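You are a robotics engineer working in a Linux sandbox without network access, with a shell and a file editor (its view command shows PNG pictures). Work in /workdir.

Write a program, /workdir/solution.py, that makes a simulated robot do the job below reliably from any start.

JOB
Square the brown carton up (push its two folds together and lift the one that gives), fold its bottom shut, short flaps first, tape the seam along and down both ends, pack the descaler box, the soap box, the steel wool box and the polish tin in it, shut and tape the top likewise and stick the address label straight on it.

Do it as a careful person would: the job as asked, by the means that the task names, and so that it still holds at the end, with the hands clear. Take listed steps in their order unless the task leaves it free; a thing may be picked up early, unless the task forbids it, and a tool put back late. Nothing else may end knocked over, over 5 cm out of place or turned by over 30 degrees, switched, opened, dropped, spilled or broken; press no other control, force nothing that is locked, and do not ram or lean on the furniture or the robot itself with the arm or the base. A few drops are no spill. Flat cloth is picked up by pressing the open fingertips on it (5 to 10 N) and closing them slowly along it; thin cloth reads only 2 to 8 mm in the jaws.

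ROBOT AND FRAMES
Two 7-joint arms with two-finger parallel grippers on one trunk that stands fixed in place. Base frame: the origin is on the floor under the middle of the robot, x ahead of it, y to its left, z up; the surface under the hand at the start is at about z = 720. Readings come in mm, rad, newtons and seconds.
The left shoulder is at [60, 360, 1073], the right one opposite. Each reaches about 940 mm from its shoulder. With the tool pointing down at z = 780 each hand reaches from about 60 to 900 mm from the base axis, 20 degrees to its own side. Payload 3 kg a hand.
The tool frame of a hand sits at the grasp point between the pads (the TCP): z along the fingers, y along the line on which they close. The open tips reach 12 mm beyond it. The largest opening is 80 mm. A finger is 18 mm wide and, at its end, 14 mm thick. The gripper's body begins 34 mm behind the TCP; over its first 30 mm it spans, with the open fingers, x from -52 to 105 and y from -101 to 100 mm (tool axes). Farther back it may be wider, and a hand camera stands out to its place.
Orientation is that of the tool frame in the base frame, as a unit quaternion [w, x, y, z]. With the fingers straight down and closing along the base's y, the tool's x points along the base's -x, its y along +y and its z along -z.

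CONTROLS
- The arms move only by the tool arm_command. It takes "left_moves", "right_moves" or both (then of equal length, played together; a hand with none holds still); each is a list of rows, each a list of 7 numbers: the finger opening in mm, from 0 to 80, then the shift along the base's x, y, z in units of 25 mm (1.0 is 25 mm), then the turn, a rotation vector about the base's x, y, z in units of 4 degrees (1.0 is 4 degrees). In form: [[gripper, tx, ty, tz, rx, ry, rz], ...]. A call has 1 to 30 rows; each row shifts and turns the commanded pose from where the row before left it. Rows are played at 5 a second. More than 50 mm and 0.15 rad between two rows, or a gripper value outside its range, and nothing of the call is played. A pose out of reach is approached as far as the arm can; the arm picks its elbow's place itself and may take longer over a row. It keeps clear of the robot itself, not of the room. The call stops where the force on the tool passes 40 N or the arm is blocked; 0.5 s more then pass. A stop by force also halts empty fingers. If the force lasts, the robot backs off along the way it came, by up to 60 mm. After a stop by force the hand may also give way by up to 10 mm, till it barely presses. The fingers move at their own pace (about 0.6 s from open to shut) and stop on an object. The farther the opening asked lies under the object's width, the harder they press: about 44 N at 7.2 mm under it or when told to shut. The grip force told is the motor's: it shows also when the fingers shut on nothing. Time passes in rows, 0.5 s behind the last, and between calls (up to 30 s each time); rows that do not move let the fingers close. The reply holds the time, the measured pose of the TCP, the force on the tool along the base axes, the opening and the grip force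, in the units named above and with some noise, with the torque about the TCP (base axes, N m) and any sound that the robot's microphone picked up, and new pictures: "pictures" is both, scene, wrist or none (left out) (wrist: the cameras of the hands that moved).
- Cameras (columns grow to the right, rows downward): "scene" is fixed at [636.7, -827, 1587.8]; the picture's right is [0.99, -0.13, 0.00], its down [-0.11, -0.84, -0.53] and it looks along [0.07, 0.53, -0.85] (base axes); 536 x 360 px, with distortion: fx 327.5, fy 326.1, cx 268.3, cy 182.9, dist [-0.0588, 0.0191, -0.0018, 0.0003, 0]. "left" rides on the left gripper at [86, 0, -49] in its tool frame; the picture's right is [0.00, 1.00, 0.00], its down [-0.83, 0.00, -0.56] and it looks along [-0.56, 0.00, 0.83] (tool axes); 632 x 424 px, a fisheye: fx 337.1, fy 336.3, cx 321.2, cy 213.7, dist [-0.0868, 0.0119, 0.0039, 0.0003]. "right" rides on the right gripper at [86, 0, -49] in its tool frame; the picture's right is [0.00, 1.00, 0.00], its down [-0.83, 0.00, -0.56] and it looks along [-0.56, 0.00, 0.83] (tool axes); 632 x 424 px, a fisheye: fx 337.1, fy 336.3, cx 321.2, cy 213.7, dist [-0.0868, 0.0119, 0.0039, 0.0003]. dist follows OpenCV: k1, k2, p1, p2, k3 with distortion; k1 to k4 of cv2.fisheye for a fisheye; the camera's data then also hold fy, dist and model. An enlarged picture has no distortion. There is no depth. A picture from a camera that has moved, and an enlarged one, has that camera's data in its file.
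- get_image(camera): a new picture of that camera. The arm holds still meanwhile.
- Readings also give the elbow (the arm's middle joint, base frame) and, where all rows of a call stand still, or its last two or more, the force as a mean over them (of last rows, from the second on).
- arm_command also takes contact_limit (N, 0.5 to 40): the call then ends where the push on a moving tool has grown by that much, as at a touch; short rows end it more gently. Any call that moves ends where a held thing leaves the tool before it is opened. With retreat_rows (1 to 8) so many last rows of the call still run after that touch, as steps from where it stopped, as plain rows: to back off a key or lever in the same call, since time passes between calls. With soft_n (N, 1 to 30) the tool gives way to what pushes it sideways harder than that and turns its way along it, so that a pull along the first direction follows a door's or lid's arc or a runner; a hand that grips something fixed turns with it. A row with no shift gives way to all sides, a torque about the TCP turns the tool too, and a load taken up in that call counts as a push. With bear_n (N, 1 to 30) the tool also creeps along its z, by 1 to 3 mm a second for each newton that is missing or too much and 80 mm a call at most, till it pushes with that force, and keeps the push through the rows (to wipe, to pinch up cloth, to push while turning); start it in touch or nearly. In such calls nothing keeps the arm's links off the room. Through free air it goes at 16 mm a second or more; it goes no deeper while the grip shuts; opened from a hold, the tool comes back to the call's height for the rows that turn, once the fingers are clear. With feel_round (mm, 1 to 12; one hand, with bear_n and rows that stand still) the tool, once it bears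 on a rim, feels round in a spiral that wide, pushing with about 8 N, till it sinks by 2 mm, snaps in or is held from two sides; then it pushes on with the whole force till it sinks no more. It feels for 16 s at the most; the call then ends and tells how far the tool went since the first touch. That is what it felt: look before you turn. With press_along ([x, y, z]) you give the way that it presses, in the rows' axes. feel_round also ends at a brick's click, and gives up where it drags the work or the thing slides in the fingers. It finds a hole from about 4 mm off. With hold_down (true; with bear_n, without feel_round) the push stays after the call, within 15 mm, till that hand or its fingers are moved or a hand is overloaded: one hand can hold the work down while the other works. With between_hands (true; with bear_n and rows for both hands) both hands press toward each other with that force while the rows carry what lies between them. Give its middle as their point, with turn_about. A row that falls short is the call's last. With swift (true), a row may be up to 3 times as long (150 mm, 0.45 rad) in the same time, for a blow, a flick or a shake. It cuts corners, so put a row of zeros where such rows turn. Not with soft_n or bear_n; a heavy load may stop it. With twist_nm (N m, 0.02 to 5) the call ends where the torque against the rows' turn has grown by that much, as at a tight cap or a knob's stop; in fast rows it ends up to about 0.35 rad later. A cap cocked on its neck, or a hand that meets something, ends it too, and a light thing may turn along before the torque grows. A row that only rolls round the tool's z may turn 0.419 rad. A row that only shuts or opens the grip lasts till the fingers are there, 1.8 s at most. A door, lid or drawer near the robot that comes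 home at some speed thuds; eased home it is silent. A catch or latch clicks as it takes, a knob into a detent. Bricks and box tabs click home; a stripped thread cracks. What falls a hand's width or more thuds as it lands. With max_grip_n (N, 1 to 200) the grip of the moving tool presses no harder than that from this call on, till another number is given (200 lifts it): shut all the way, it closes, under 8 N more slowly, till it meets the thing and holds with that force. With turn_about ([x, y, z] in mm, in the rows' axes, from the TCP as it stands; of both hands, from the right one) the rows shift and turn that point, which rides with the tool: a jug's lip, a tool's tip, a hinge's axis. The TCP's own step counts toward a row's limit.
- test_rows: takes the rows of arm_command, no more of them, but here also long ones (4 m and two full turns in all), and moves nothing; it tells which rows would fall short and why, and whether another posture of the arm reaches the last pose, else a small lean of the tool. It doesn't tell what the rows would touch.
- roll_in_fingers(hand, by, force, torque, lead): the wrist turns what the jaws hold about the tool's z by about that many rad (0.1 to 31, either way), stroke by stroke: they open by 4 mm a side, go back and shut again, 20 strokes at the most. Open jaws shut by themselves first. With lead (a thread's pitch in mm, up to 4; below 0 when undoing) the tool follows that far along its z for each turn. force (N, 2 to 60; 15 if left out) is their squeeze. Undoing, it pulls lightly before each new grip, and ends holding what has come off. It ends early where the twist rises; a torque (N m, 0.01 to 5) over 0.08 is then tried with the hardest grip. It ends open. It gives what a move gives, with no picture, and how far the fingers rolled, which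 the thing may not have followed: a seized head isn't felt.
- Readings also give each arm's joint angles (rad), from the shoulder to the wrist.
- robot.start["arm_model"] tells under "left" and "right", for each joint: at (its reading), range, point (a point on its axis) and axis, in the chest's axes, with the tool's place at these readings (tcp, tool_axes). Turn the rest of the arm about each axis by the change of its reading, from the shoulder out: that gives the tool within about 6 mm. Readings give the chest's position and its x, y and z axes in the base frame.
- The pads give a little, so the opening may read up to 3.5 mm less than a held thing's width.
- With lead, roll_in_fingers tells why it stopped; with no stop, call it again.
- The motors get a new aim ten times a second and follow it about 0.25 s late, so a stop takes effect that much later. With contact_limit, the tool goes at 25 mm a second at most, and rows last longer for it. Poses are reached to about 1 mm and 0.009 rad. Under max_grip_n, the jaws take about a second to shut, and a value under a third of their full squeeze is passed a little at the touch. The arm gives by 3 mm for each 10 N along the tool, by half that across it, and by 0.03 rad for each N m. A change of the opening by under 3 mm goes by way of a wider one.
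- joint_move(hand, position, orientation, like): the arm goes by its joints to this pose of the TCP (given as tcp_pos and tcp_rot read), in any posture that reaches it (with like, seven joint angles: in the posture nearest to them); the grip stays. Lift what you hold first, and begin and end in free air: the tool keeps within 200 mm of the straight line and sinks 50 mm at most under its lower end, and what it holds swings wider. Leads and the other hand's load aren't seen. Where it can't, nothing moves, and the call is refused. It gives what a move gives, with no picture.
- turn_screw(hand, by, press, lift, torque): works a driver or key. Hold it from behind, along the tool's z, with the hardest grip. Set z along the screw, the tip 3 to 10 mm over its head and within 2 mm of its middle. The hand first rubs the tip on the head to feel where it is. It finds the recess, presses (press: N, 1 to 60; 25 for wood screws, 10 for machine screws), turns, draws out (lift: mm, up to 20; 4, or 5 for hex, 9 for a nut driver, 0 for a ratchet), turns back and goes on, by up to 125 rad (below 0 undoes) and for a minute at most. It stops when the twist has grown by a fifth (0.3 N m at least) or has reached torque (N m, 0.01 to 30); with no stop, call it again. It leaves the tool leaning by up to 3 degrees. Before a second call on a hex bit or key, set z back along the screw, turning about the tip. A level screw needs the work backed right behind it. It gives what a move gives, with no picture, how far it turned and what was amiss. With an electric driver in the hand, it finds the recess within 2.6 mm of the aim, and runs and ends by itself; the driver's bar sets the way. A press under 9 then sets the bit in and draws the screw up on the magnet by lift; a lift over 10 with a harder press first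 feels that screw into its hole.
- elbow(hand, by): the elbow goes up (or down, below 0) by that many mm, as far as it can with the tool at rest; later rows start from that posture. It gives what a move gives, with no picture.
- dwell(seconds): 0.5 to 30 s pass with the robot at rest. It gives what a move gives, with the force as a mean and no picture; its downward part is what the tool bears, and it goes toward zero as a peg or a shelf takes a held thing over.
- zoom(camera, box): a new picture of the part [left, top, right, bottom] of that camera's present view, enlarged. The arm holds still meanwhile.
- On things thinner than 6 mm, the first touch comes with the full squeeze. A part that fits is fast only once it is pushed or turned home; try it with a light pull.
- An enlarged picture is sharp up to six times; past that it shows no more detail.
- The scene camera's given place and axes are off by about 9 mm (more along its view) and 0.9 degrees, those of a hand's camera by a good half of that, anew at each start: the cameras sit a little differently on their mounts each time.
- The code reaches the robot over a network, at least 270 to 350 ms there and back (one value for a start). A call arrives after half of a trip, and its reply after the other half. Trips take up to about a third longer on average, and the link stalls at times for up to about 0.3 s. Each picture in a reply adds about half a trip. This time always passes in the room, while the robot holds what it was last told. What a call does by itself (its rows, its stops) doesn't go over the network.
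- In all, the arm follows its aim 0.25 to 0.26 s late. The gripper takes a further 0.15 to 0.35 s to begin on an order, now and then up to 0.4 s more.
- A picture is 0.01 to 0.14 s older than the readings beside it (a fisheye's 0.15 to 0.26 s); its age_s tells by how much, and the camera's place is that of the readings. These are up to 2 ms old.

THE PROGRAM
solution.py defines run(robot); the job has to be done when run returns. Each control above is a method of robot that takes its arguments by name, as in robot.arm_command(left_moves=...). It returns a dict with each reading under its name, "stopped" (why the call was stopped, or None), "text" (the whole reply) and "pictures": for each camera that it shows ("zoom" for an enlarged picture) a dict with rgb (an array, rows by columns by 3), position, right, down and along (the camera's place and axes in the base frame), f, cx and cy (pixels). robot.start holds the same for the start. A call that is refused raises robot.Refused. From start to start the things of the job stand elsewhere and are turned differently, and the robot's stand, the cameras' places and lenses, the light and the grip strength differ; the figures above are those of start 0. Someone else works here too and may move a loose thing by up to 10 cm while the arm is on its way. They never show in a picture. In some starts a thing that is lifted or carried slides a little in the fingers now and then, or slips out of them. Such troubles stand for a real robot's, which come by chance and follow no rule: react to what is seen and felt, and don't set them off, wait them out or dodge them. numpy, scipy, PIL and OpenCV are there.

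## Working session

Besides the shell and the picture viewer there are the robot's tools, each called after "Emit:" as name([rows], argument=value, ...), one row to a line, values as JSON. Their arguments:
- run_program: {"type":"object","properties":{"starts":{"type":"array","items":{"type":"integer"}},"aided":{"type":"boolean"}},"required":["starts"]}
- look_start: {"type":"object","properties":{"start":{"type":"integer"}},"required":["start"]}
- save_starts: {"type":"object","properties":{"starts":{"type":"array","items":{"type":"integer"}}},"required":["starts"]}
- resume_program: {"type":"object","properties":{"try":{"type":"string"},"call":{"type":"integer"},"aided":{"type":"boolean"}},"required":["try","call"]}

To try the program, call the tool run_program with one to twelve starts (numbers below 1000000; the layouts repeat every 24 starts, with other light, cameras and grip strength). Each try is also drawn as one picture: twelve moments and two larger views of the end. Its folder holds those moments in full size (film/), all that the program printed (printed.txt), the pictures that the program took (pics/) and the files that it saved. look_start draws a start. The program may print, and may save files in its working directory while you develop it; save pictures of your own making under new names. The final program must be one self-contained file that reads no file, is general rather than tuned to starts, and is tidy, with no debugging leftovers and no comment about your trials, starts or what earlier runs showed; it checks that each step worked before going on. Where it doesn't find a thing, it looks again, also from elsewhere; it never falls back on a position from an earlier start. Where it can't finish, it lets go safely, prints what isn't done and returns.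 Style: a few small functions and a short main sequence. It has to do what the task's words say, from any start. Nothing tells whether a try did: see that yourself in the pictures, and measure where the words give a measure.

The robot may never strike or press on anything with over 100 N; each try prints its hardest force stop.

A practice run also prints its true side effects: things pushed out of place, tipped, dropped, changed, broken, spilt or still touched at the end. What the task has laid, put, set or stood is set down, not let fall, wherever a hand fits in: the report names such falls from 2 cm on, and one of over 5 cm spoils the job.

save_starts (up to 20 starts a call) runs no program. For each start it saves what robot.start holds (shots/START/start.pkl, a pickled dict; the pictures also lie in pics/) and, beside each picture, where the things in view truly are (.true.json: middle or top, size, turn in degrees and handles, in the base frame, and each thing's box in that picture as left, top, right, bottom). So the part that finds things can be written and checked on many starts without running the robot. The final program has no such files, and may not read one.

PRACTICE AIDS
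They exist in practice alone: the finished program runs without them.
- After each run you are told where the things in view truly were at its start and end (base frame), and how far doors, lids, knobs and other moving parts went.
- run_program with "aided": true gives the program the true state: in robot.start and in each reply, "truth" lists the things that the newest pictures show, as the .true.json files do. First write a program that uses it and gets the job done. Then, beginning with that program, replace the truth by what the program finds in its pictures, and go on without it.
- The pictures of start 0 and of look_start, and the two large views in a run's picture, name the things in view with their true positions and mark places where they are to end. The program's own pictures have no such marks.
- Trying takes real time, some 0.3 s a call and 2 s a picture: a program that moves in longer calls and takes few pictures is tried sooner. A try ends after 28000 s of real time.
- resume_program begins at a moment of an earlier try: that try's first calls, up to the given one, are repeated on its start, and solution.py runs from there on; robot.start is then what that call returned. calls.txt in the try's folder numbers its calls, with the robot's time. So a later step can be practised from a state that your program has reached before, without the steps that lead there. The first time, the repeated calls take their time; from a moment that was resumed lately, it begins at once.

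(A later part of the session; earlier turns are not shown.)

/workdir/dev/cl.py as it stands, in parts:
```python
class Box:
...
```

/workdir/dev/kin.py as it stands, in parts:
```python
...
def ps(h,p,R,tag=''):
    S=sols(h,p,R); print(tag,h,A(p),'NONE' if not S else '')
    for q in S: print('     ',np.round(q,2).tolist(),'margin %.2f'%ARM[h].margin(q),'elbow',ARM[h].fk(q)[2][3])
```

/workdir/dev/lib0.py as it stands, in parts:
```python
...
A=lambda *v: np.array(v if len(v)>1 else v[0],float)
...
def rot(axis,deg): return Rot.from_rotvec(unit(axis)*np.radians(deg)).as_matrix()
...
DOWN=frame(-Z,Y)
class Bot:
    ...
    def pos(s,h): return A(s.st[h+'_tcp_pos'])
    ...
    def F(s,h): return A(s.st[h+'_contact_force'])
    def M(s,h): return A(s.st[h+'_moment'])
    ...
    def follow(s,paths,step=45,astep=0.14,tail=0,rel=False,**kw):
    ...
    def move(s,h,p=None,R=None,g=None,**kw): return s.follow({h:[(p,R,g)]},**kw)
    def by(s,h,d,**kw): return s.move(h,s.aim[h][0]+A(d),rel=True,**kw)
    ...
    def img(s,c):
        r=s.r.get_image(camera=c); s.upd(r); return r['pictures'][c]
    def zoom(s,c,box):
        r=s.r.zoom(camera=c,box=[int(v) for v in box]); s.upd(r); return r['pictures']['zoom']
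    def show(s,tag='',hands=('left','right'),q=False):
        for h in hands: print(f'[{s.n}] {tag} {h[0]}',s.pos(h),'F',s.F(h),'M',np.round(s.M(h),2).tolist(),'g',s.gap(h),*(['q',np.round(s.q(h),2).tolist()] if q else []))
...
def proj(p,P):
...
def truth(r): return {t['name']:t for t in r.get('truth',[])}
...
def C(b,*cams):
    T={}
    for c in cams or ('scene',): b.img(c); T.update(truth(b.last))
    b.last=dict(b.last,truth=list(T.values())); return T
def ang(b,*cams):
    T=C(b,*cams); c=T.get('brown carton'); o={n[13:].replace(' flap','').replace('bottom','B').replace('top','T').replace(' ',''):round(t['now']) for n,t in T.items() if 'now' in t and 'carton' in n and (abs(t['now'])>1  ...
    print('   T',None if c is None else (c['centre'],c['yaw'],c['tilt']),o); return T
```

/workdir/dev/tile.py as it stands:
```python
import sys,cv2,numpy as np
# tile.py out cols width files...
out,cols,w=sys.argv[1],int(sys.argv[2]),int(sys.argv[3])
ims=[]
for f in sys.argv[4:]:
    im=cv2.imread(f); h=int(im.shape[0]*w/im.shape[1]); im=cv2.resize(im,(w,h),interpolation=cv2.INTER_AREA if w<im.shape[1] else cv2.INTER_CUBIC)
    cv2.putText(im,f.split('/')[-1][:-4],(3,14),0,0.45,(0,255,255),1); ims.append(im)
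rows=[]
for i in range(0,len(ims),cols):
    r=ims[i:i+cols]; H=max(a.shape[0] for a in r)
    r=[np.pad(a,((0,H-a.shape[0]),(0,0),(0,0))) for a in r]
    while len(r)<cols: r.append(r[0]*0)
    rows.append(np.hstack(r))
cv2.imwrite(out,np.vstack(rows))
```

Emit:
resume_program(try="runs/024_start21", call=69, aided=true)

```text
start 21: the program ran to its end; ended at 233 s after 45 calls; force stops 0; side effects: parcel back bottom is still touched; parcel front bottom is still touched; picture: runs/031_start21/film.png
truly, at the start (base frame, mm): brown carton middle [710.0, -250.0, 722.0], turned -90.0 degrees; descaler box middle [735.0, 70.0, 751.0], turned 0.0 degrees; brown carton inside top [665.0, -250.0, 808.0], turned -90.0 degrees; soap box middle [625.0, 70.0, 742.0], turned 0.0 degrees; steel wool box middle [735.0, -22.0, 747.0], turned 0.0 degrees; polish tin middle [625.0, -22.0, 741.0], turned -90.0 degrees; address label middle [884.0, 25.0, 795.0], turned -90.0 degrees; brown carton back bottom flap middle [616.0, -420.0, 732.0], turned to 0.0 degrees (shut 90.0, open 0.0); brown carton back wall middle [710.0, -420.0, 732.0], turned to 178.0 degrees (shut 90.0, open 0.0); grey board middle [680.0, 25.0, 723.0], turned -90.0 degrees; brown carton front bottom flap middle [616.0, -250.0, 722.0], turned to 0.0 degrees (shut 90.0, open 0.0); brown carton left bottom flap middle [620.0, -215.0, 729.0], turned to 0.0 degrees (shut 90.0, open 0.0); brown carton left wall middle [710.0, -215.0, 729.0], turned to 2.0 degrees (shut 90.0, open 0.0); brown carton back top flap middle [804.0, -420.0, 732.0], turned to 0.0 degrees (shut 90.0, open 0.0); orange t-shirt middle [678.0, 315.0, 751.0]; brown carton front top flap middle [804.0,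 -250.0, 722.0], turned to 0.0 degrees (shut 90.0, open 0.0)
truly, at the end (base frame, mm): brown carton middle [623.0, -410.0, 856.0], turned 3.0 degrees; descaler box middle [735.0, 70.0, 751.0], turned 0.0 degrees; brown carton inside top [618.0, -324.0, 901.0], turned 3.0 degrees; soap box middle [625.0, 70.0, 742.0], turned 0.0 degrees; steel wool box middle [735.0, -22.0, 747.0], turned 0.0 degrees; polish tin middle [625.0, -22.0, 741.0], turned -90.0 degrees; address label middle [884.0, 25.0, 795.0], turned -90.0 degrees; brown carton front bottom flap middle [621.0, -367.0, 910.0], turned to 85.6 degrees (shut 90.0, open 0.0); brown carton back bottom flap middle [623.0, -280.0, 910.0], turned to 86.8 degrees (shut 90.0, open 0.0); brown carton left bottom flap middle [543.0, -329.0, 900.0], turned to 94.2 degrees (shut 90.0, open 0.0); brown carton right bottom flap middle [700.0, -318.0, 900.0], turned to 93.9 degrees (shut 90.0, open 0.0); brown carton back wall middle [621.0, -237.0, 856.0], turned to 92.3 degrees (shut 90.0, open 0.0); brown carton left wall middle [500.0, -329.0, 856.0], turned to 87.7 degrees (shut 90.0, open 0.0); brown carton front top flap middle [622.0, -409.0, 763.0], turned to 1.7 degrees (shut 90.0, open 0.0); brown carton back top flap middle [621.0, -237.0, 763.0], turned to 0.2 degrees (shut 90.0, open 0.0); brown carton left top flap middle [500.0, -329.0, 766.0], turned to 0.0 degrees (shut 90.0, open 0.0)
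truly, parts that move: brown carton back bottom flap turns from 90 (shut) to 0 (open) degrees: 0 at the start, -1.2 to 86.8 on the way, 86.8 at the end; brown carton back wall turns from 90 (shut) to 0 (open) degrees: 178 at the start, 90.9 to 178 on the way, 92.3 at the end; brown carton front bottom flap turns from 90 (shut) to 0 (open) degrees: 0 at the start, -0.1 to 85.6 on the way, 85.6 at the end; brown carton left bottom flap turns from 90 (shut) to 0 (open) degrees: 0 at the start, 0 to 157.5 on the way, 94.2 at the end; brown carton left wall turns from 90 (shut) to 0 (open) degrees: 2 at the start, 2 to 89.1 on the way, 87.7 at the end; brown carton back top flap turns from 90 (shut) to 0 (open) degrees: 0 at the start, 0 to 1.6 on the way, 0.2 at the end; brown carton front top flap turns from 90 (shut) to 0 (open) degrees: 0 at the start, 0 to 1.7 on the way, 1.7 at the end; brown carton right bottom flap turns from 90 (shut) to 0 (open) degrees: 1 at the start, 0.8 to 157.6 on the way, 93.9 at the end
 -0.02] g 79.7
   T ([630.0, -407.0, 856.0], -1.0, 90) {'rightB': 127, 'rightwall': 87, 'backwall': 93, 'backB': -1, 'frontB': 1, 'leftwall': 87}
  STOP 15 stopped in row 6 (right hand): the held thing left the tool; the commanded pose is now the measured one
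[17] sq r [ 742.  -296.6  874.8] F [ 0.4 -0.9  1.8] M [0.0, 0.02, -0.02] g 20.0
   T ([627.0, -415.0, 856.0], 1.0, 90) {'rightB': 158, 'rightwall': 88, 'backwall': 92, 'backB': -1, 'frontB': 1, 'leftwall': 88}
   T ([635.0, -417.0, 856.0], -1.0, 90) {'backB': -1, 'rightB': 104, 'frontB': 1, 'rightwall': 88, 'backwall': 92, 'leftwall': 88}
  STOP 23 touch
dz 1.3999999999999773
[24] p1 r [ 595.9 -300.5  891.5] F [1.2 1.  2. ] M [-0.02, -0.01, -0.02] g 0.0
   T ([635.0, -412.0, 856.0], 0.0, 90) {'leftB': 111, 'backwall': 91, 'leftwall': 89, 'backB': -1, 'rightB': 94, 'backT': 2, 'rightwall': 89}
   T ([635.0, -412.0, 856.0], 0.0, 90) {'leftB': 59, 'backB': -1, 'leftwall': 89, 'backwall': 91, 'rightB': 94, 'rightwall': 89, 'backT': 2}
[29] p2 r [ 519.2 -300.6  877.1] F [0.1 0.2 3.9] M [0.02, -0.14, 0.02] g 80.2
   T ([632.0, -413.0, 856.0], 0.0, 90) {'leftwall': 88, 'leftB': 131, 'backwall': 92, 'backB': -1, 'frontT': 1, 'rightB': 94}
[33] sq r [ 522.9 -298.8  875.5] F [0.6 0.  0.5] M [-0.05, -0.06, 0.05] g 24.8
   T ([637.0, -409.0, 856.0], 2.0, 90) {'leftB': 157, 'leftwall': 88, 'backwall': 92, 'backB': -1, 'frontT': 1, 'rightB': 94}
   T ([623.0, -408.0, 856.0], 3.0, 90) {'leftB': 94, 'backB': -1, 'leftwall': 88, 'backwall': 92, 'rightB': 94, 'rightwall': 88}
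[40] j l [ 594.6 -159.7 1014.8] F [ 0.1  0.3 -0.6] M [0.0, 0.03, -0.01] g 0.1 q [0.59, 0.48, 0.14, 1.73, 1.14, 0.59, 1.44]
[40] j r [ 642.  -473.9  981.2] F [0.2 1.6 0.2] M [0.03, 0.0, 0.0] g 0.2 q [-0.53, 0.44, 0.15, 1.76, 0.65, 1.39, -2.28]
[42] 45 l [ 600.  -270.7  967.2] F [-2.8  4.8  4. ] M [0.1, 0.05, -0.01] g 0.1
[42] 45 r [ 633.2 -376.6  962.9] F [ 1.5 -5.5  1. ] M [-0.03, 0.01, 0.0] g 0.2
   T ([622.0, -410.0, 856.0], 3.0, 90) {'frontB': 43, 'backB': 41, 'leftB': 94, 'rightB': 94, 'backwall': 92, 'leftwall': 88, 'rightwall': 88, 'frontT': 2}
[44] 90 l [ 602.1 -293.1  926.9] F [-0.1  1.1  5.1] M [0.0, 0.01, 0.03] g 0.1 q [0.74, 0.92, 0.15, 1.23, 1.02, 0.5, 1.61]
[44] 90 r [ 632.9 -358.5  927.5] F [ 3.6 -0.4  5.3] M [0.01, -0.01, 0.02] g 0.2 q [-0.42, 0.4, 0.23, 1.99, 0.76, 1.12, -2.29]
   T ([623.0, -410.0, 856.0], 3.0, 90) {'frontB': 86, 'backB': 87, 'leftB': 94, 'rightB': 94, 'backwall': 92, 'leftwall': 88, 'rightwall': 88, 'frontT': 2}
```

```bash
cd /workdir; sed -n '/^def wall/,$p' runs/019_start21/solution.py | tail -n +5; head -12 runs/019_start21/printed.txt; tail -3 runs/031_start21/calls.txt
```

```text
def run(robot):
    b=Bot(robot); h='right'; l='left'
    b.move(h,(620,-600,1100),rot(Y,15)@DOWN,pictures='wrist')
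    g=truth(b.last)['blue tape gun']
    Rg=rot(Z,g['yaw']); c=A(g['centre']); 
    grip=A(-52,-17,0)
    p=c+Rg@grip; p[2]=749; R=Rg@DOWN
    b.move(h,p+A(0,0,80),R,50); b.move(h,p,R); b.move(h,g=0,tail=6); b.show('grip',[h])
    b.by(h,(0,0,200))
    def pose(P,psi):
        Rw=rot(Y,psi)@rot(X,90); return A(P)+Rw@(grip-A(141.5,-50.5,0)),Rw@DOWN
    b.move(h,(620,-500,1000))
    b.move(h,*pose((810,-420,800),45),tail=4); b.show('rolled',[h])
    Rl=frame(A(0,-.5,-.866),x=Y)
    b.move(l,(690,-150,900),Rl,80); b.move(l,(690,-190,752),Rl); b.move(l,bear_n=12,hold_down=True,tail=8); b.show('hold',[l])
    def snap(): b.zoom(l,(170,170,470,400))
    snap(); b.img('scene'); print(truth(b.last).get('blue tape gun'))
    b.move(h,*pose((810,-420,730),45),contact_limit=6); b.show('touch',[h]); snap()
    for i in range(6):
        b.by(h,(-25,0,0),tail=3); b.show('pull',[h])
        if i%2==0: snap()
    b.img('scene'); print([t for n,t in truth(b.last).items() if 'tape' in n])
    print(b.last['text'])
[4] grip r p [ 691.2 -691.   752. ] F [-1.4  0.5  0.2] M [-0.08, -0.54, 0.17] gap 21.7 q [-0.42, 0.96, -0.08, 1.45, 0.1, 0.74, -0.71]
[7] rolled r p [ 699.2 -419.7  959. ] F [-0.2  0.1 -5. ] M [-0.05, 0.25, -0.02] gap 21.7 q [-0.56, 0.87, 0.18, 1.44, 1.18, 1.81, 0.04]
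[10] hold l p [ 690.8 -199.   744.4] F [-0.7  3.5 10.3] M [0.07, 0.2, -0.08] gap 80.1 q [0.46, 1.48, 0.5, 0.7, -0.05, 0.72, -1.08]
{'name': 'blue tape gun', 'centre': [748.0, -417.0, 934.0], 'size': [307.0, 125.0, 58.0], 'yaw': 0.0, 'tilt': 90, 'foot_top_z': [781.0, 1087.0], 'handles': [[670.0, -417.0, 989.0]]}
  STOP 13 stopped in row 2 (right hand): the force on the tool changed by as much as was asked; the commanded pose now l
[13] touch r p [ 696.3 -420.1  904.1] F [ 0.6  0.4 -2.9] M [0.03, 0.25, 0.04] gap 21.7 q [-0.55, 0.98, 0.17, 1.4, 1.14, 1.79, -0.04]
[15] pull r p [ 670.8 -418.7  905.1] F [-0.1  0.  -3.6] M [-0.01, 0.2, -0.03] gap 21.7 q [-0.57, 0.9, 0.16, 1.52, 1.13, 1.78, -0.09]
[17] pull r p [ 648.  -419.2  905.3] F [ 0.9 -0.1 -0.1] M [-0.09, -0.22, -0.01] gap 21.7 q [-0.58, 0.85, 0.16, 1.61, 1.12, 1.78, -0.13]
[18] pull r p [ 622.6 -419.8  905.4] F [-0.9  0.3 -1.3] M [-0.06, -0.14, -0.02] gap 21.7 q [-0.6, 0.8, 0.14, 1.71, 1.1, 1.78, -0.18]
[20] pull r p [ 597.7 -418.7  904.8] F [-0.4 -0.4  3.3] M [-0.03, -0.48, -0.01] gap 21.7 q [-0.61, 0.75, 0.14, 1.8, 1.09, 1.78, -0.22]
[21] pull r p [ 570.9 -418.7  904.9] F [-0.1 -0.4  3. ] M [-0.05, -0.44, -0.04] gap 21.7 q [-0.63, 0.7, 0.12, 1.89, 1.07, 1.78, -0.27]
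[23] pull r p [ 547.6 -419.3  905.2] F [-1.1 -0.6  2.3] M [-0.02, -0.38, -0.02] gap 21.7 q [-0.64, 0.65, 0.11, 1.97, 1.05, 1.78, -0.3]
112 229.3 s get_image
113 232.5 s arm_command
114 232.8 s get_image
```

```bash
cd /workdir; cat > dev/tp.py <<'E'
GRIP=A(-52,-17,0); ROLLER=A(141.5,-50.5,0)
def take_gun(b):
    h=Rr; b.move(h,(620,-600,1100),rot(Y,15)@DOWN,50); g=C(b,h)['blue tape gun']
    Rg=rot(Z,g['yaw']); p=A(g['centre'])+Rg@GRIP; p[2]=751; R=Rg@DOWN
    b.move(h,p+A(0,0,80),R,50); b.move(h,p,R); b.move(h,g=0,tail=6); b.show('grip',[h]); b.by(h,(0,0,200)); return p,R
def gun(B,x,z,psi,y=0):
    Rw=B.R@rot(Y,psi)@rot(X,90); return B(x,y,z)+Rw@(GRIP-ROLLER),Rw@DOWN,0
E
cat > dev/e1.py <<'E'
def run(robot):
    b=Bot(robot); h=Rr; b.grip[L]=0; b.grip[h]=0
    B=Box((622,-323.5),2.5,903)
    b.move(h,bear_n=14,press_along=[0,0,-1],hold_down=True,tail=6); b.show('held',[h]); ang(b)
    b.by(L,B.R@A(0,-32,0),step=8,tail=2); b.show('seam'); 
    b.move(L,bear_n=16,press_along=[0,0,-1],hold_down=True,tail=6); b.show('held'); ang(b)
    b.by(h,(0,-10,20)); b.by(h,(0,-120,80)); ang(b)
    take_gun(b)
    p,R,_=gun(B,175,60,85); b.move(h,p+A(-60,-150,0),R); b.move(h,p,R); b.move(h,*gun(B,150,-55,85),tail=3); b.show('far',q=1)
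    print([t for n,t in C(b).items() if 'tape' in n])
E
cat dev/lib0.py dev/cl.py dev/tp.py dev/e1.py > solution.py
```

```text
(no output)
```

Emit:
resume_program(try="runs/031_start21", call=114, aided=true)

```text
start 21: the program crashed; ended at 247 s after 10 calls; force stops 0; side effects: parcel back bottom is still touched; parcel front bottom is still touched; picture: runs/032_start21/film.png
truly, at the start (base frame, mm): brown carton middle [710.0, -250.0, 722.0], turned -90.0 degrees; descaler box middle [735.0, 70.0, 751.0], turned 0.0 degrees; brown carton inside top [665.0, -250.0, 808.0], turned -90.0 degrees; soap box middle [625.0, 70.0, 742.0], turned 0.0 degrees; steel wool box middle [735.0, -22.0, 747.0], turned 0.0 degrees; polish tin middle [625.0, -22.0, 741.0], turned -90.0 degrees; address label middle [884.0, 25.0, 795.0], turned -90.0 degrees; brown carton back bottom flap middle [616.0, -420.0, 732.0], turned to 0.0 degrees (shut 90.0, open 0.0); brown carton back wall middle [710.0, -420.0, 732.0], turned to 178.0 degrees (shut 90.0, open 0.0); grey board middle [680.0, 25.0, 723.0], turned -90.0 degrees; brown carton front bottom flap middle [616.0, -250.0, 722.0], turned to 0.0 degrees (shut 90.0, open 0.0); brown carton left bottom flap middle [620.0, -215.0, 729.0], turned to 0.0 degrees (shut 90.0, open 0.0); brown carton left wall middle [710.0, -215.0, 729.0], turned to 2.0 degrees (shut 90.0, open 0.0); brown carton back top flap middle [804.0, -420.0, 732.0], turned to 0.0 degrees (shut 90.0, open 0.0); orange t-shirt middle [678.0, 315.0, 751.0]; brown carton front top flap middle [804.0, -250.0, 722.0], turned to 0.0 degrees (shut 90.0, open 0.0)
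truly, at the end (base frame, mm): brown carton middle [623.0, -410.0, 856.0], turned 2.0 degrees; descaler box middle [735.0, 70.0, 751.0], turned 0.0 degrees; brown carton inside top [620.0, -323.0, 901.0], turned 2.0 degrees; soap box middle [625.0, 70.0, 742.0], turned 0.0 degrees; steel wool box middle [735.0, -22.0, 747.0], turned 0.0 degrees; polish tin middle [625.0, -22.0, 741.0], turned -90.0 degrees; address label middle [884.0, 25.0, 795.0], turned -90.0 degrees; brown carton front bottom flap middle [621.0, -366.0, 907.0], turned to 90.4 degrees (shut 90.0, open 0.0); brown carton back bottom flap middle [624.0, -279.0, 910.0], turned to 86.7 degrees (shut 90.0, open 0.0); brown carton left bottom flap middle [544.0, -327.0, 899.0], turned to 95.0 degrees (shut 90.0, open 0.0); brown carton right bottom flap middle [701.0, -318.0, 901.0], turned to 92.6 degrees (shut 90.0, open 0.0); brown carton back wall middle [623.0, -236.0, 856.0], turned to 92.3 degrees (shut 90.0, open 0.0); brown carton left wall middle [501.0, -327.0, 856.0], turned to 87.7 degrees (shut 90.0, open 0.0); brown carton front top flap middle [623.0, -408.0, 763.0], turned to 1.5 degrees (shut 90.0, open 0.0); brown carton back top flap middle [623.0, -236.0, 763.0], turned to 0.1 degrees (shut 90.0, open 0.0); brown carton left top flap middle [501.0, -327.0, 766.0], turned to 0.0 degrees (shut 90.0, open 0.0)
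truly, parts that move: brown carton back bottom flap turns from 90 (shut) to 0 (open) degrees: 0 at the start, -1.2 to 87 on the way, 86.7 at the end; brown carton back wall turns from 90 (shut) to 0 (open) degrees: 178 at the start, 90.9 to 178 on the way, 92.3 at the end; brown carton front bottom flap turns from 90 (shut) to 0 (open) degrees: 0 at the start, 0 to 90.4 on the way, 90.4 at the end; brown carton left bottom flap turns from 90 (shut) to 0 (open) degrees: 0 at the start, 0 to 157.6 on the way, 95 at the end; brown carton left wall turns from 90 (shut) to 0 (open) degrees: 2 at the start, 2 to 89.1 on the way, 87.7 at the end; brown carton back top flap turns from 90 (shut) to 0 (open) degrees: 0 at the start, 0 to 1.6 on the way, 0.1 at the end; brown carton front top flap turns from 90 (shut) to 0 (open) degrees: 0 at the start, 0 to 1.7 on the way, 1.5 at the end; brown carton right bottom flap turns from 90 (shut) to 0 (open) degrees: 1 at the start, 0.8 to 156.8 on the way, 92.6 at the end
[1] held r [ 633.6 -356.9  923.1] F [-1.3 -0.7 13.9] M [0.01, -0.02, 0.0] g 0.2
   T ([623.0, -409.0, 856.0], 2.0, 90) {'frontB': 90, 'backB': 87, 'leftB': 93, 'rightB': 93, 'backwall': 92, 'leftwall': 88, 'rightwall': 88}
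[3] seam l [ 602.4 -324.1  926.2] F [ 0.3 -0.1  2.6] M [0.02, -0.03, -0.02] g 0.1
[3] seam r [ 633.6 -356.7  923.1] F [-1.2  0.3 13.7] M [0.05, -0.02, -0.02] g 0.2
[4] held l [ 602.4 -324.6  922.7] F [-2.4  1.4 16. ] M [-0.01, 0.01, -0.04] g 0.1
[4] held r [ 633.6 -356.9  923. ] F [-0.1 -0.8 15.5] M [0.0, 0.02, 0.02] g 0.2
   T ([623.0, -409.0, 856.0], 2.0, 90) {'frontB': 90, 'backB': 87, 'leftB': 95, 'rightB': 93, 'backwall': 92, 'leftwall': 88, 'rightwall': 88}
   T ([623.0, -409.0, 856.0], 2.0, 90) {'frontB': 90, 'backB': 87, 'leftB': 95, 'rightB': 93, 'backwall': 92, 'leftwall': 88, 'rightwall': 88, 'frontT': 1}
Traceback (most recent call last):
  File "solution.py", line 171, in run
    take_gun(b)
    ~~~~~~~~^^^
  File "solution.py", line 159, in take_gun
    h=Rr; b.move(h,(620,-600,1100),rot(Y,15)@DOWN,50); g=C(b,h)['blue tape gun']
                                                         ~~~~~~^^^^^^^^^^^^^^^^^
KeyError: 'blue tape gun'
```

```bash
cd /workdir; ls runs/032_start21/pics; python3 dev/tile.py view/a.png 2 640 runs/032_start21/pics/*right.png runs/032_start21/film/11*.png; tail -4 runs/032_start21/calls.txt
```

```text
148_scene.json
148_scene.png
150_scene.json
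150_scene.png
153_scene.json
153_scene.png
156_scene.json
156_scene.png
158_right.json
158_right.png
121 242.3 s arm_command
122 242.6 s get_image
123 246.4 s arm_command
124 246.7 s get_image
```

View /workdir/view/a.png

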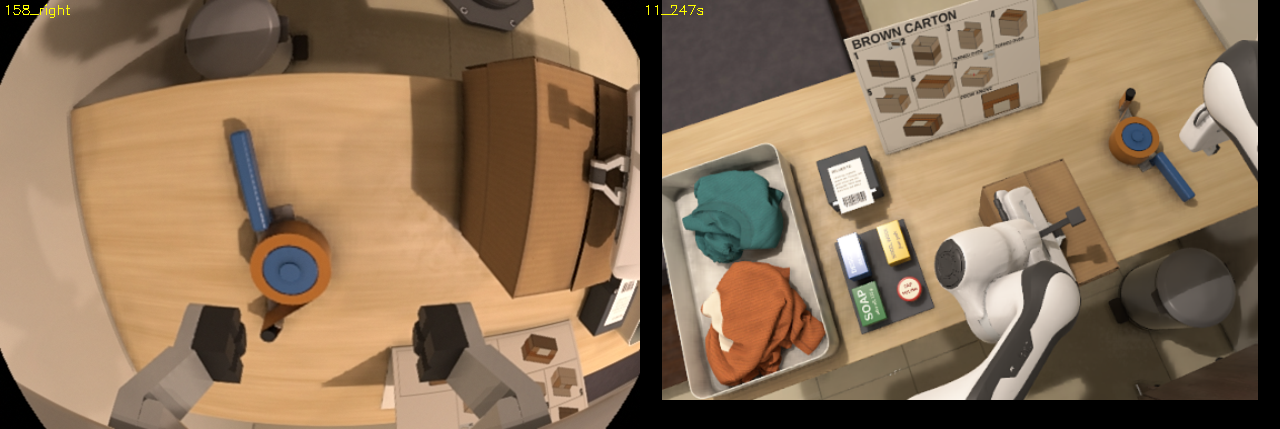

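```bash
cd /workdir; sed -i "s/b.move(h,(620,-600,1100),rot(Y,15)@DOWN,50); g=C(b,h)\['blue tape gun'\]/b.move(h,(620,-600,1100),rot(Y,15)@DOWN,50); g=dict(centre=(740,-665,749),yaw=10)/" dev/tp.py
cat > dev/e1.py <<'E'
def run(robot):
    b=Bot(robot); h=Rr; b.grip[L]=0
    B=Box((623,-323),2.3,903)
    take_gun(b)
    p,R,_=gun(B,175,60,85); b.move(h,p+A(-60,-150,0),R); b.move(h,p,R); b.move(h,*gun(B,150,-55,85),tail=3); b.show('far',q=1)
    def snap():
        pic=b.img('scene'); u,v=proj(pic,B(90,0,0)); b.zoom('scene',(u-60,v-50,u+60,v+50)); print([t for n,t in truth(b.last).items() if 'tape' in n])
    snap()
    b.move(h,*gun(B,125,-55,85),contact_limit=5); b.show('touch')
    b.move(h,bear_n=8,press_along=[-1,0,0],tail=6); b.show('bear'); snap(); print(b.last['text'])
    for i in range(3):
        b.by(h,(0,0,17),step=6,tail=3); b.show('up')
    snap()
E
cat dev/lib0.py dev/cl.py dev/tp.py dev/e1.py > solution.py
```

```text
(no output)
```

Emit:
resume_program(try="runs/032_start21", call=124, aided=true)

```text
start 21: the program ran to its end; ended at 274 s after 19 calls; force stops 0; side effects: parcel back bottom is still touched; parcel front bottom is still touched; parcel gun is still touched; picture: runs/033_start21/film.png
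truly, at the start (base frame, mm): brown carton middle [710.0, -250.0, 722.0], turned -90.0 degrees; descaler box middle [735.0, 70.0, 751.0], turned 0.0 degrees; brown carton inside top [665.0, -250.0, 808.0], turned -90.0 degrees; soap box middle [625.0, 70.0, 742.0], turned 0.0 degrees; steel wool box middle [735.0, -22.0, 747.0], turned 0.0 degrees; polish tin middle [625.0, -22.0, 741.0], turned -90.0 degrees; address label middle [884.0, 25.0, 795.0], turned -90.0 degrees; brown carton back bottom flap middle [616.0, -420.0, 732.0], turned to 0.0 degrees (shut 90.0, open 0.0); brown carton back wall middle [710.0, -420.0, 732.0], turned to 178.0 degrees (shut 90.0, open 0.0); grey board middle [680.0, 25.0, 723.0], turned -90.0 degrees; brown carton front bottom flap middle [616.0, -250.0, 722.0], turned to 0.0 degrees (shut 90.0, open 0.0); brown carton left bottom flap middle [620.0, -215.0, 729.0], turned to 0.0 degrees (shut 90.0, open 0.0); brown carton left wall middle [710.0, -215.0, 729.0], turned to 2.0 degrees (shut 90.0, open 0.0); brown carton back top flap middle [804.0, -420.0, 732.0], turned to 0.0 degrees (shut 90.0, open 0.0); orange t-shirt middle [678.0, 315.0, 751.0]; brown carton front top flap middle [804.0, -250.0, 722.0], turned to 0.0 degrees (shut 90.0, open 0.0)
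truly, at the end (base frame, mm): brown carton middle [623.0, -410.0, 856.0], turned 2.0 degrees; descaler box middle [735.0, 70.0, 751.0], turned 0.0 degrees; brown carton inside top [620.0, -323.0, 901.0], turned 2.0 degrees; soap box middle [625.0, 70.0, 742.0], turned 0.0 degrees; steel wool box middle [735.0, -22.0, 747.0], turned 0.0 degrees; polish tin middle [625.0, -22.0, 741.0], turned -90.0 degrees; address label middle [884.0, 25.0, 795.0], turned -90.0 degrees; brown carton front bottom flap middle [621.0, -366.0, 907.0], turned to 90.4 degrees (shut 90.0, open 0.0); brown carton back bottom flap middle [624.0, -279.0, 910.0], turned to 86.6 degrees (shut 90.0, open 0.0); brown carton left bottom flap middle [544.0, -327.0, 899.0], turned to 95.1 degrees (shut 90.0, open 0.0); blue tape gun middle [745.0, -610.0, 1042.0], turned -7.0 degrees; brown carton right bottom flap middle [702.0, -318.0, 901.0], turned to 92.6 degrees (shut 90.0, open 0.0); brown carton back wall middle [623.0, -236.0, 856.0], turned to 92.2 degrees (shut 90.0, open 0.0); brown carton left wall middle [501.0, -327.0, 856.0], turned to 87.8 degrees (shut 90.0, open 0.0); brown carton right wall middle [745.0, -318.0, 856.0], turned to 87.8 degrees (shut 90.0, open 0.0); brown carton front top flap middle [623.0, -408.0, 763.0], turned to 1.4 degrees (shut 90.0, open 0.0)
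truly, parts that move: brown carton back bottom flap turns from 90 (shut) to 0 (open) degrees: 0 at the start, 0 to 87 on the way, 86.6 at the end; brown carton back wall turns from 90 (shut) to 0 (open) degrees: 178 at the start, 92.2 to 178 on the way, 92.2 at the end; brown carton front bottom flap turns from 90 (shut) to 0 (open) degrees: 0 at the start, 0 to 90.4 on the way, 90.4 at the end; brown carton left bottom flap turns from 90 (shut) to 0 (open) degrees: 0 at the start, 0 to 95.1 on the way, 95.1 at the end; brown carton left wall turns from 90 (shut) to 0 (open) degrees: 2 at the start, 2 to 87.8 on the way, 87.8 at the end; brown carton back top flap turns from 90 (shut) to 0 (open) degrees: 0 at the start, 0 to 0 on the way, 0 at the end; brown carton front top flap turns from 90 (shut) to 0 (open) degrees: 0 at the start, 0 to 1.5 on the way, 1.4 at the end; brown carton right bottom flap turns from 90 (shut) to 0 (open) degrees: 92.7 at the start, 92.6 to 92.7 on the way, 92.6 at the end
 6 ['right hand out of reach, approached as far as the arm can: row 5 (row 5: the arm is stretched; short by 14.0 mm and 0.105 rad)']
  SHORT 6 right 231 89 [-0.46, 1.03, -0.01, 0.59, 0.21, 1.93, -0.27]
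  TXT 7 ['right hand out of reach, approached as far as the arm can: row 1 (row 1: the arm is stretched; short by 28.0 mm and 0.122 rad)']
  SHORT 7 right 365 89 [-0.46, 1.03, -0.01, 0.6, 0.21, 1.93, -0.26]
  TXT 8 ['right hand out of reach, approached as far as the arm can: row 1 (row 1: the arm is stretched; short by 23.0 mm and 0.122 rad)']
  SHORT 8 right 322 88 [-0.45, 1.02, -0.01, 0.62, 0.22, 1.93, -0.25]
[8] far l [ 602.8 -325.3  922.8] F [-1.   0.8 16.2] M [-0.03, -0.01, -0.03] g 0.0 q [0.8, 1.03, 0.12, 1.06, 0.96, 0.52, 1.71]
[8] far r [ 706.3 -625.1 1005.5] F [-0.5  0.2 -3.4] M [-0.02, 0.28, -0.01] g 22.0 q [-0.45, 1.02, -0.01, 0.62, 0.22, 1.93, -0.25]
[{'name': 'blue tape gun', 'centre': [759.0, -614.0, 991.0], 'size': [307.0, 125.0, 58.0], 'yaw': -7.0, 'tilt': 27, 'foot_top_z': [895.0, 1088.0], 'handles': [[668.0, -620.0, 1018.0]]}]
  TXT 11 ['right hand out of reach, approached as far as the arm can: row 1 (row 1: the arm is stretched; short by 27.0 mm and 0.122 rad)']
  SHORT 11 right 311 87 [-0.45, 1.1, -0.02, 0.47, 0.24, 2.01, -0.22]
[11] touch l [ 602.9 -325.3  922.8] F [-1.7  0.8 17.1] M [-0.01, 0.01, 0.01] g 0.0
[11] touch r [ 706.2 -620.9 1006.3] F [-0.2  0.8 -4.8] M [-0.09, 0.33, -0.02] g 22.0
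[12] bear l [ 602.9 -325.3  922.8] F [-0.9  0.5 16.1] M [-0.03, 0.01, -0.02] g 0.0
[12] bear r [ 693.4 -620.8 1006.2] F [ 1.3  0.4 -3.6] M [-0.05, 0.31, -0.02] g 22.0
[{'name': 'blue tape gun', 'centre': [746.0, -610.0, 991.0], 'size': [307.0, 125.0, 58.0], 'yaw': -7.0, 'tilt': 28, 'foot_top_z': [892.0, 1090.0], 'handles': [[655.0, -615.0, 1019.0]]}]
3.54 times; it has an f, cx and cy of its own
[15] up l [ 602.9 -325.3  922.8] F [-0.6  1.4 16.8] M [-0.07, 0.02, -0.03] g 0.0
[15] up r [ 694.8 -620.6 1023.2] F [ 0.  0. -4.] M [-0.07, 0.33, 0.0] g 22.0
[16] up l [ 602.9 -325.3  922.8] F [-1.3  0.8 16.1] M [0.0, 0.0, 0.02] g 0.0
[16] up r [ 693.8 -620.  1039. ] F [-0.1 -0.9 -4.3] M [-0.04, 0.3, -0.01] g 22.0
[17] up l [ 602.9 -325.4  922.8] F [-0.7  0.  15.8] M [-0.06, -0.01, 0.01] g 0.0
[17] up r [ 692.3 -620.7 1057.3] F [ 0.2  0.7 -4. ] M [-0.05, 0.27, 0.0] g 22.0
[{'name': 'blue tape gun', 'centre': [745.0, -610.0, 1042.0], 'size': [307.0, 125.0, 58.0], 'yaw': -7.0, 'tilt': 28, 'foot_top_z': [943.0, 1141.0], 'handles': [[654.0, -615.0, 1070.0]]}]
```

```bash
cd /workdir; cat > dev/k1.py <<'E'
from kin import *
exec(open('/workdir/dev/cl.py').read()); exec(open('/workdir/dev/tp.py').read())
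for c in ((623,-323),(610,-323)):
  B=Box(c,0,903)
  for x,z,psi in ((150,40,50),(150,40,70),(150,30,85),(150,-55,85),(135,-55,90),(135,5,90),(135,-55,75),(121,17,70),(-121,17,50),(-135,-55,30),(-135,-55,15),(-135,-55,0),(-135,-55,-15)):
    p,R,_=gun(B,x,z,psi); ps('right',p,R,str((x,z,psi)))
  break
E
cd dev; python3 k1.py
```

```text
(150, 40, 50) right [ 674.3 -323.  1112.8] 
      [0.08, 0.49, -0.47, 1.75, 1.54, 1.97, 0.21] margin 1.16 elbow [ 275.1 -379.5 1318. ]
      [-0.58, 0.46, 0.34, 1.76, 1.29, 1.71, 0.25] margin 1.26 elbow [ 251.  -453.5 1320.9]
      [1.88, -0.94, -1.85, 1.81, 0.72, 1.25, 0.49] margin 0.79 elbow [ 216.8 -592.3 1240.7]
      [-1.14, 0.73, 1.07, 1.79, 0.94, 1.4, 0.37] margin 1.00 elbow [ 226.1 -547.5 1282.6]
(150, 40, 70) right [ 738.3 -323.  1136.3] 
      [0.09, 0.66, -0.52, 1.46, 1.69, 2.0, 0.72] margin 1.07 elbow [ 313.4 -377.4 1278.3]
      [-0.43, 0.61, 0.21, 1.46, 1.34, 1.74, 0.73] margin 1.12 elbow [ 292.2 -447.3 1285.4]
      [2.05, -1.09, -1.84, 1.52, 0.57, 1.26, 1.0] margin 0.64 elbow [ 265.5 -580.3 1199.2]
(150, 30, 85) right [ 789.5 -323.  1128.7] 
      [-0.19, 0.8, -0.12, 1.16, 1.54, 1.85, 1.08] margin 0.92 elbow [ 337.6 -422.2 1233.5]
      [2.26, -1.17, -1.92, 1.23, 0.54, 1.35, 1.31] margin 0.56 elbow [ 311.2 -545.1 1169.4]
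(150, -55, 85) right [ 789.5 -323.  1043.7] 
      [-0.18, 0.91, -0.13, 1.17, 1.53, 1.84, 0.96] margin 0.82 elbow [ 353.2 -423.4 1202.2]
      [2.28, -1.26, -2.0, 1.24, 0.52, 1.34, 1.2] margin 0.47 elbow [ 318.9 -548.2 1137.8]
(135, -55, 90) right [ 791.5 -323.  1041.5] 
      [-0.27, 0.92, 0.02, 1.16, 1.43, 1.78, 1.05] margin 0.81 elbow [ 350.9 -437.9 1199.5]
      [2.29, -1.26, -2.01, 1.22, 0.53, 1.35, 1.28] margin 0.47 elbow [ 321.1 -545.5 1137. ]
(135, 5, 90) right [ 791.5 -323.  1101.5] 
      [-0.23, 0.84, -0.04, 1.16, 1.49, 1.82, 1.13] margin 0.89 elbow [ 341.5 -430.1 1223. ]
      [2.27, -1.19, -1.96, 1.22, 0.55, 1.35, 1.36] margin 0.54 elbow [ 315.1 -544.1 1160.6]
(135, -55, 75) right [ 740.3 -323.  1043.6] 
      [-0.01, 0.77, -0.37, 1.46, 1.61, 1.95, 0.66] margin 0.96 elbow [ 334.4 -392.4 1247.1]
      [-1.06, 1.22, 1.23, 1.53, 0.49, 1.23, 0.99] margin 0.51 elbow [ 277.9 -588.7 1156.2]
(121, 17, 70) right [ 709.3 -323.  1113.3] 
      [0.14, 0.61, -0.55, 1.6, 1.64, 2.01, 0.62] margin 1.11 elbow [ 301.7 -370.9 1292.3]
      [-0.52, 0.56, 0.3, 1.61, 1.3, 1.71, 0.65] margin 1.17 elbow [ 275.4 -455.6 1299.2]
      [1.95, -1.1, -1.8, 1.68, 0.55, 1.21, 0.95] margin 0.62 elbow [ 243.  -599.8 1198.3]
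(-121, 17, 50) right [ 403.3 -323.  1089.8] 
      [-0.11, -0.2, -0.41, 2.62, 1.12, 1.84, -0.04] margin 0.42 elbow [  68.5 -393.9 1397.7]
      [0.6, -0.41, -1.09, 2.64, 1.0, 1.61, 0.07] margin 0.39 elbow [  25.4 -471.8 1377.9]
      [-1.08, -0.21, 0.54, 2.61, 1.19, 2.0, -0.1] margin 0.43 elbow [  99.4 -343.8 1396.8]
(-135, -55, 30) right [ 337.2 -323.   973.8] 
      [1.16, -0.1, -1.77, 2.77, 0.97, 1.7, -0.7] margin 0.27 elbow [ 115.5 -435.4 1385.9]
      [0.26, 0.03, -0.86, 2.75, 1.02, 1.79, -0.75] margin 0.28 elbow [ 138.7 -403.3 1387. ]
(-135, -55, 15) right [ 309.8 -323.   930.4] 
      [0.74, 0.6, -1.27, 2.73, 1.14, 2.17, -1.37] margin 0.31 elbow [ 259.7 -285.4 1320.4]
      [1.3, -0.34, -2.01, 2.81, 0.8, 1.47, -0.97] margin 0.22 elbow [  96.  -512.4 1359.6]
      [0.0, 0.18, -0.61, 2.77, 1.0, 1.78, -1.18] margin 0.26 elbow [ 182.3 -407.1 1372.2]
(-135, -55, 0) right [ 294.5 -323.   881.5] 
      [0.34, 0.54, -0.87, 2.71, 1.1, 1.96, -1.7] margin 0.32 elbow [ 277.1 -350.5 1316.8]
      [1.32, -0.63, -2.16, 2.81, 0.58, 1.23, -1.18] margin 0.22 elbow [  71.7 -593.5 1301.1]
      [-0.52, 0.32, -0.1, 2.75, 0.95, 1.64, -1.53] margin 0.29 elbow [ 210.1 -456.5 1346.6]
(-135, -55, -15) right [ 292.4 -323.   830.3] 
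      [0.05, 0.64, -0.57, 2.64, 1.11, 1.84, -2.03] margin 0.40 elbow [ 307.2 -391.7 1284.1]
      [1.26, -0.97, -2.28, 2.76, 0.24, 1.04, -1.27] margin 0.28 elbow [  29.5 -656.  1207.5]
```

```bash
cd /workdir; sed -n 125,135p runs/033_start21/calls.txt; python3 - <<'E'
s=open('dev/e1.py').read()
s=s.replace("p,R,_=gun(B,175,60,85); b.move(h,p+A(-60,-150,0),R); b.move(h,p,R); b.move(h,*gun(B,150,-55,85),tail=3)","b.move(h,(600,-600,1050)); p,R,_=gun(B,170,50,50); b.move(h,p+A(-60,-180,0),R); b.move(h,p,R); b.follow({h:[gun(B,165,0,65),gun(B,150,-55,85)]},tail=3)")
s=s.replace("    take_gun(b)\n","    b.grip[h]=0\n")
s=s.replace("print([t for n,t in truth(b.last).items() if 'tape' in n])","print([t for n,t in truth(b.last).items() if 'tape' in n and 'gun' not in n])").replace("; print(b.last['text'])","")
open('dev/e1.py','w').write(s)
E
cat dev/lib0.py dev/cl.py dev/tp.py dev/e1.py > solution.py
```

```text
125 247.9 s arm_command
126 250.3 s arm_command
127 251.7 s arm_command
128 254.3 s arm_command
129 256.3 s arm_command
130 258.2 s arm_command
131 259.4 s arm_command
132 260.7 s arm_command
133 261.0 s get_image
134 261.5 s zoom
135 262.9 s arm_command
```

Emit:
resume_program(try="runs/033_start21", call=129, aided=true)

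```text
start 21: the program ran to its end; ended at 279 s after 15 calls; force stops 0; side effects: parcel back bottom is still touched; parcel front bottom is still touched; parcel gun is still touched; picture: runs/034_start21/film.png
truly, at the start (base frame, mm): brown carton middle [710.0, -250.0, 722.0], turned -90.0 degrees; descaler box middle [735.0, 70.0, 751.0], turned 0.0 degrees; brown carton inside top [665.0, -250.0, 808.0], turned -90.0 degrees; soap box middle [625.0, 70.0, 742.0], turned 0.0 degrees; steel wool box middle [735.0, -22.0, 747.0], turned 0.0 degrees; polish tin middle [625.0, -22.0, 741.0], turned -90.0 degrees; address label middle [884.0, 25.0, 795.0], turned -90.0 degrees; brown carton back bottom flap middle [616.0, -420.0, 732.0], turned to 0.0 degrees (shut 90.0, open 0.0); brown carton back wall middle [710.0, -420.0, 732.0], turned to 178.0 degrees (shut 90.0, open 0.0); grey board middle [680.0, 25.0, 723.0], turned -90.0 degrees; brown carton front bottom flap middle [616.0, -250.0, 722.0], turned to 0.0 degrees (shut 90.0, open 0.0); brown carton left bottom flap middle [620.0, -215.0, 729.0], turned to 0.0 degrees (shut 90.0, open 0.0); brown carton left wall middle [710.0, -215.0, 729.0], turned to 2.0 degrees (shut 90.0, open 0.0); brown carton back top flap middle [804.0, -420.0, 732.0], turned to 0.0 degrees (shut 90.0, open 0.0); orange t-shirt middle [678.0, 315.0, 751.0]; brown carton front top flap middle [804.0, -250.0, 722.0], turned to 0.0 degrees (shut 90.0, open 0.0)
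truly, at the end (base frame, mm): brown carton middle [623.0, -409.0, 856.0], turned 2.0 degrees; descaler box middle [735.0, 70.0, 751.0], turned 0.0 degrees; brown carton inside top [620.0, -323.0, 901.0], turned 2.0 degrees; soap box middle [625.0, 70.0, 742.0], turned 0.0 degrees; steel wool box middle [735.0, -22.0, 747.0], turned 0.0 degrees; polish tin middle [625.0, -22.0, 741.0], turned -90.0 degrees; address label middle [884.0, 25.0, 795.0], turned -90.0 degrees; brown carton front bottom flap middle [621.0, -366.0, 907.0], turned to 90.4 degrees (shut 90.0, open 0.0); brown carton back bottom flap middle [624.0, -279.0, 910.0], turned to 86.6 degrees (shut 90.0, open 0.0); brown carton left bottom flap middle [544.0, -327.0, 899.0], turned to 95.1 degrees (shut 90.0, open 0.0); blue tape gun middle [788.0, -317.0, 1048.0], turned 2.0 degrees; brown carton right bottom flap middle [701.0, -318.0, 901.0], turned to 92.6 degrees (shut 90.0, open 0.0); brown carton back wall middle [623.0, -236.0, 856.0], turned to 92.2 degrees (shut 90.0, open 0.0); brown carton left wall middle [501.0, -327.0, 856.0], turned to 87.8 degrees (shut 90.0, open 0.0); brown carton right wall middle [745.0, -318.0, 856.0], turned to 87.8 degrees (shut 90.0, open 0.0); brown carton back top flap middle [623.0, -236.0, 763.0], turned to 0.2 degrees (shut 90.0, open 0.0)
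truly, parts that move: brown carton back bottom flap turns from 90 (shut) to 0 (open) degrees: 0 at the start, 0 to 86.7 on the way, 86.6 at the end; brown carton back wall turns from 90 (shut) to 0 (open) degrees: 178 at the start, 92.2 to 178 on the way, 92.2 at the end; brown carton front bottom flap turns from 90 (shut) to 0 (open) degrees: 0 at the start, 0 to 90.4 on the way, 90.4 at the end; brown carton left bottom flap turns from 90 (shut) to 0 (open) degrees: 0 at the start, 0 to 95.1 on the way, 95.1 at the end; brown carton left wall turns from 90 (shut) to 0 (open) degrees: 2 at the start, 2 to 87.8 on the way, 87.8 at the end; brown carton back top flap turns from 90 (shut) to 0 (open) degrees: 0 at the start, 0 to 0.2 on the way, 0.2 at the end; brown carton front top flap turns from 90 (shut) to 0 (open) degrees: 0 at the start, 0 to 1.5 on the way, 1.3 at the end; brown carton right bottom flap turns from 90 (shut) to 0 (open) degrees: 92.6 at the start, 92.6 to 92.6 on the way, 92.6 at the end
[4] far l [ 602.8 -325.2  922.6] F [-1.6 -0.3 16.9] M [-0.04, -0.01, -0.03] g 0.1 q [0.8, 1.03, 0.12, 1.06, 0.96, 0.52, 1.71]
[4] far r [ 790.6 -314.5 1045.4] F [ 0.2  0.1 -4.9] M [0.01, 0.09, -0.03] g 22.1 q [-0.34, 0.94, 0.17, 1.12, 1.31, 1.75, 0.99]
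[]
  STOP 7 touch
[7] touch l [ 602.8 -325.3  922.6] F [-1.1 -0.1 16.7] M [-0.03, -0.03, -0.03] g 0.1
[7] touch r [ 768.6 -318.  1044.4] F [ 0.6 -0.5 -4. ] M [0.01, 0.04, -0.02] g 22.1
[8] bear l [ 602.8 -325.3  922.6] F [-1.3 -0.2 17.3] M [-0.03, 0.01, -0.03] g 0.1
[8] bear r [ 763.8 -317.7 1045.6] F [ 4.5 -0.1 -4.9] M [-0.04, -0.65, -0.06] g 22.1
[]
  TXT 11 ['heard: rip']
[11] up l [ 602.8 -325.3  922.6] F [-1.6 -0.2 16.6] M [-0.02, 0.03, -0.01] g 0.1
[11] up r [ 763.8 -318.  1061.2] F [ 3.5 -0.5 -4.6] M [-0.03, -0.66, -0.06] g 22.1
  TXT 12 ['heard: rip']
[12] up l [ 602.8 -325.3  922.6] F [-1.8  0.4 16.9] M [-0.07, -0.01, 0.01] g 0.1
[12] up r [ 763.9 -318.6 1080.3] F [ 3.   0.4 -4.7] M [-0.03, -0.63, -0.04] g 22.1
  TXT 13 ['heard: rip']
[13] up l [ 602.8 -325.3  922.6] F [-1.6  0.4 16.5] M [-0.02, -0.01, 0.03] g 0.1
[13] up r [ 763.8 -319.2 1098.1] F [ 3.7 -0.1 -4.9] M [0.03, -0.62, -0.02] g 22.1
[]
```

```bash
cd /workdir; ls runs/034_start21/pics | grep png; tail -3 runs/034_start21/calls.txt; python3 dev/tile.py view/a.png 3 560 runs/034_start21/pics/*zoom.png
```

```text
174_scene.png
175_zoom.png
178_scene.png
179_zoom.png
183_scene.png
184_zoom.png
142 278.0 s arm_command
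143 278.3 s get_image
144 278.8 s zoom
```

View /workdir/view/a.png

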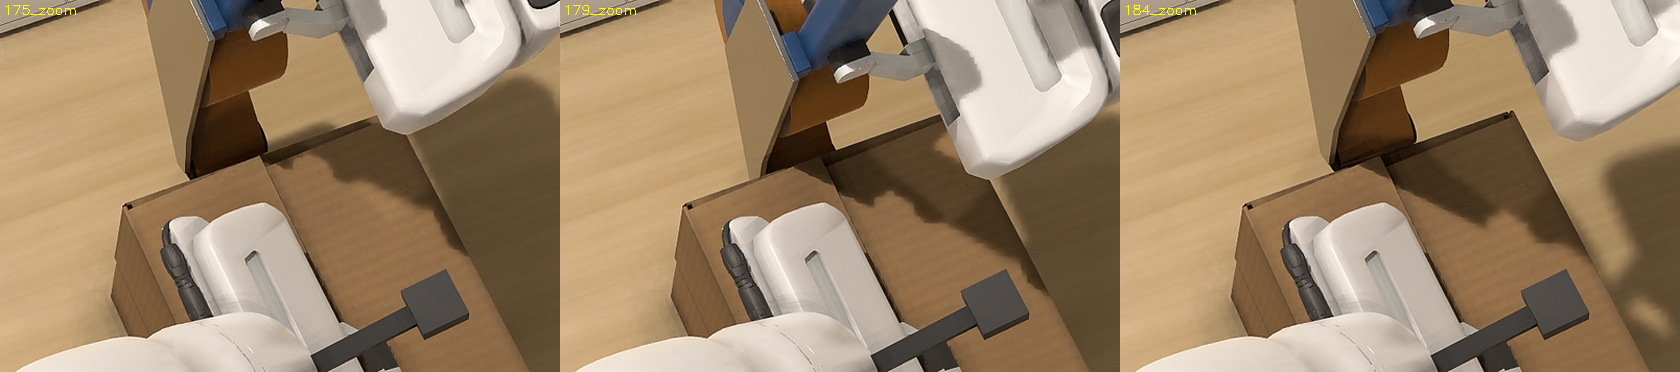

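```bash
cd /workdir; cat > dev/e1.py <<'E'
def run(robot):
    b=Bot(robot); h=Rr; b.grip[L]=0; b.grip[h]=0
    B=Box((623,-323),2.3,903)
    def where(tag):
        Rw=b.R(h)@DOWN.T; P=B.R.T@(b.pos(h)-Rw@(GRIP-ROLLER)-B.c); print(tag,b.n,'roller',P,'F',b.F(h),'M',round(b.M(h)[1],2),'FL',b.F(L)); return P
    def snap(x):
        pic=b.img('scene'); u,v=proj(pic,B(x,0,0)); b.zoom('scene',(u-60,v-50,u+60,v+50))
    P=where('start'); dx=P[0]-135.25
    b.follow({h:[gun(B,121+dx*np.cos(np.radians(a))+14*np.cos(np.radians(a)),3+14*np.sin(np.radians(a)),85-a/6) for a in range(15,91,15)]+[gun(B,108,17,68)]},tail=2); where('corner')
    b.move(h,bear_n=8,press_along=[0,0,-1],hold_down=True,tail=4); P=where('bear'); z=P[1+1]; ang(b)
    b.by(L,(0,0,6)); b.by(L,B.R@A(0,72,0),step=20); b.move(L,bear_n=16,press_along=[0,0,-1],hold_down=True,tail=6); where('left'); ang(b)
    for x0,x1 in ((108,0),(0,-115)):
        b.follow({h:[gun(B,x,z,np.interp(x,(-115,108),(35,68))) for x in np.linspace(x0,x1,10)]},bear_n=8,press_along=[0,0,-1]); z=where('top')[2]; snap(x1)
    ang(b)
    b.follow({h:[gun(B,-121-13*np.sin(np.radians(a)),z-14+13*np.cos(np.radians(a)),35-a/9) for a in range(0,91,15)]+[gun(B,-134,z-25,25)]},tail=2); where('corner')
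    b.move(h,bear_n=6,press_along=[1,0,0],tail=4); P=where('bear')
    b.move(h,*gun(B,P[0],-55,25),step=8,bear_n=6,press_along=[1,0,0]); P=where('down'); snap(-120)
    for psi in range(30,71,5):
        r=b.move(h,*gun(B,P[0],-55,psi),astep=.03,tail=2); where(str(psi))
        if 'heard' in r['text'] and 'rip' not in r['text'] or np.linalg.norm(b.F(h))>20: break
    snap(-120); ang(b)
E
cat dev/lib0.py dev/cl.py dev/tp.py dev/e1.py > solution.py
```

```text
(no output)
```

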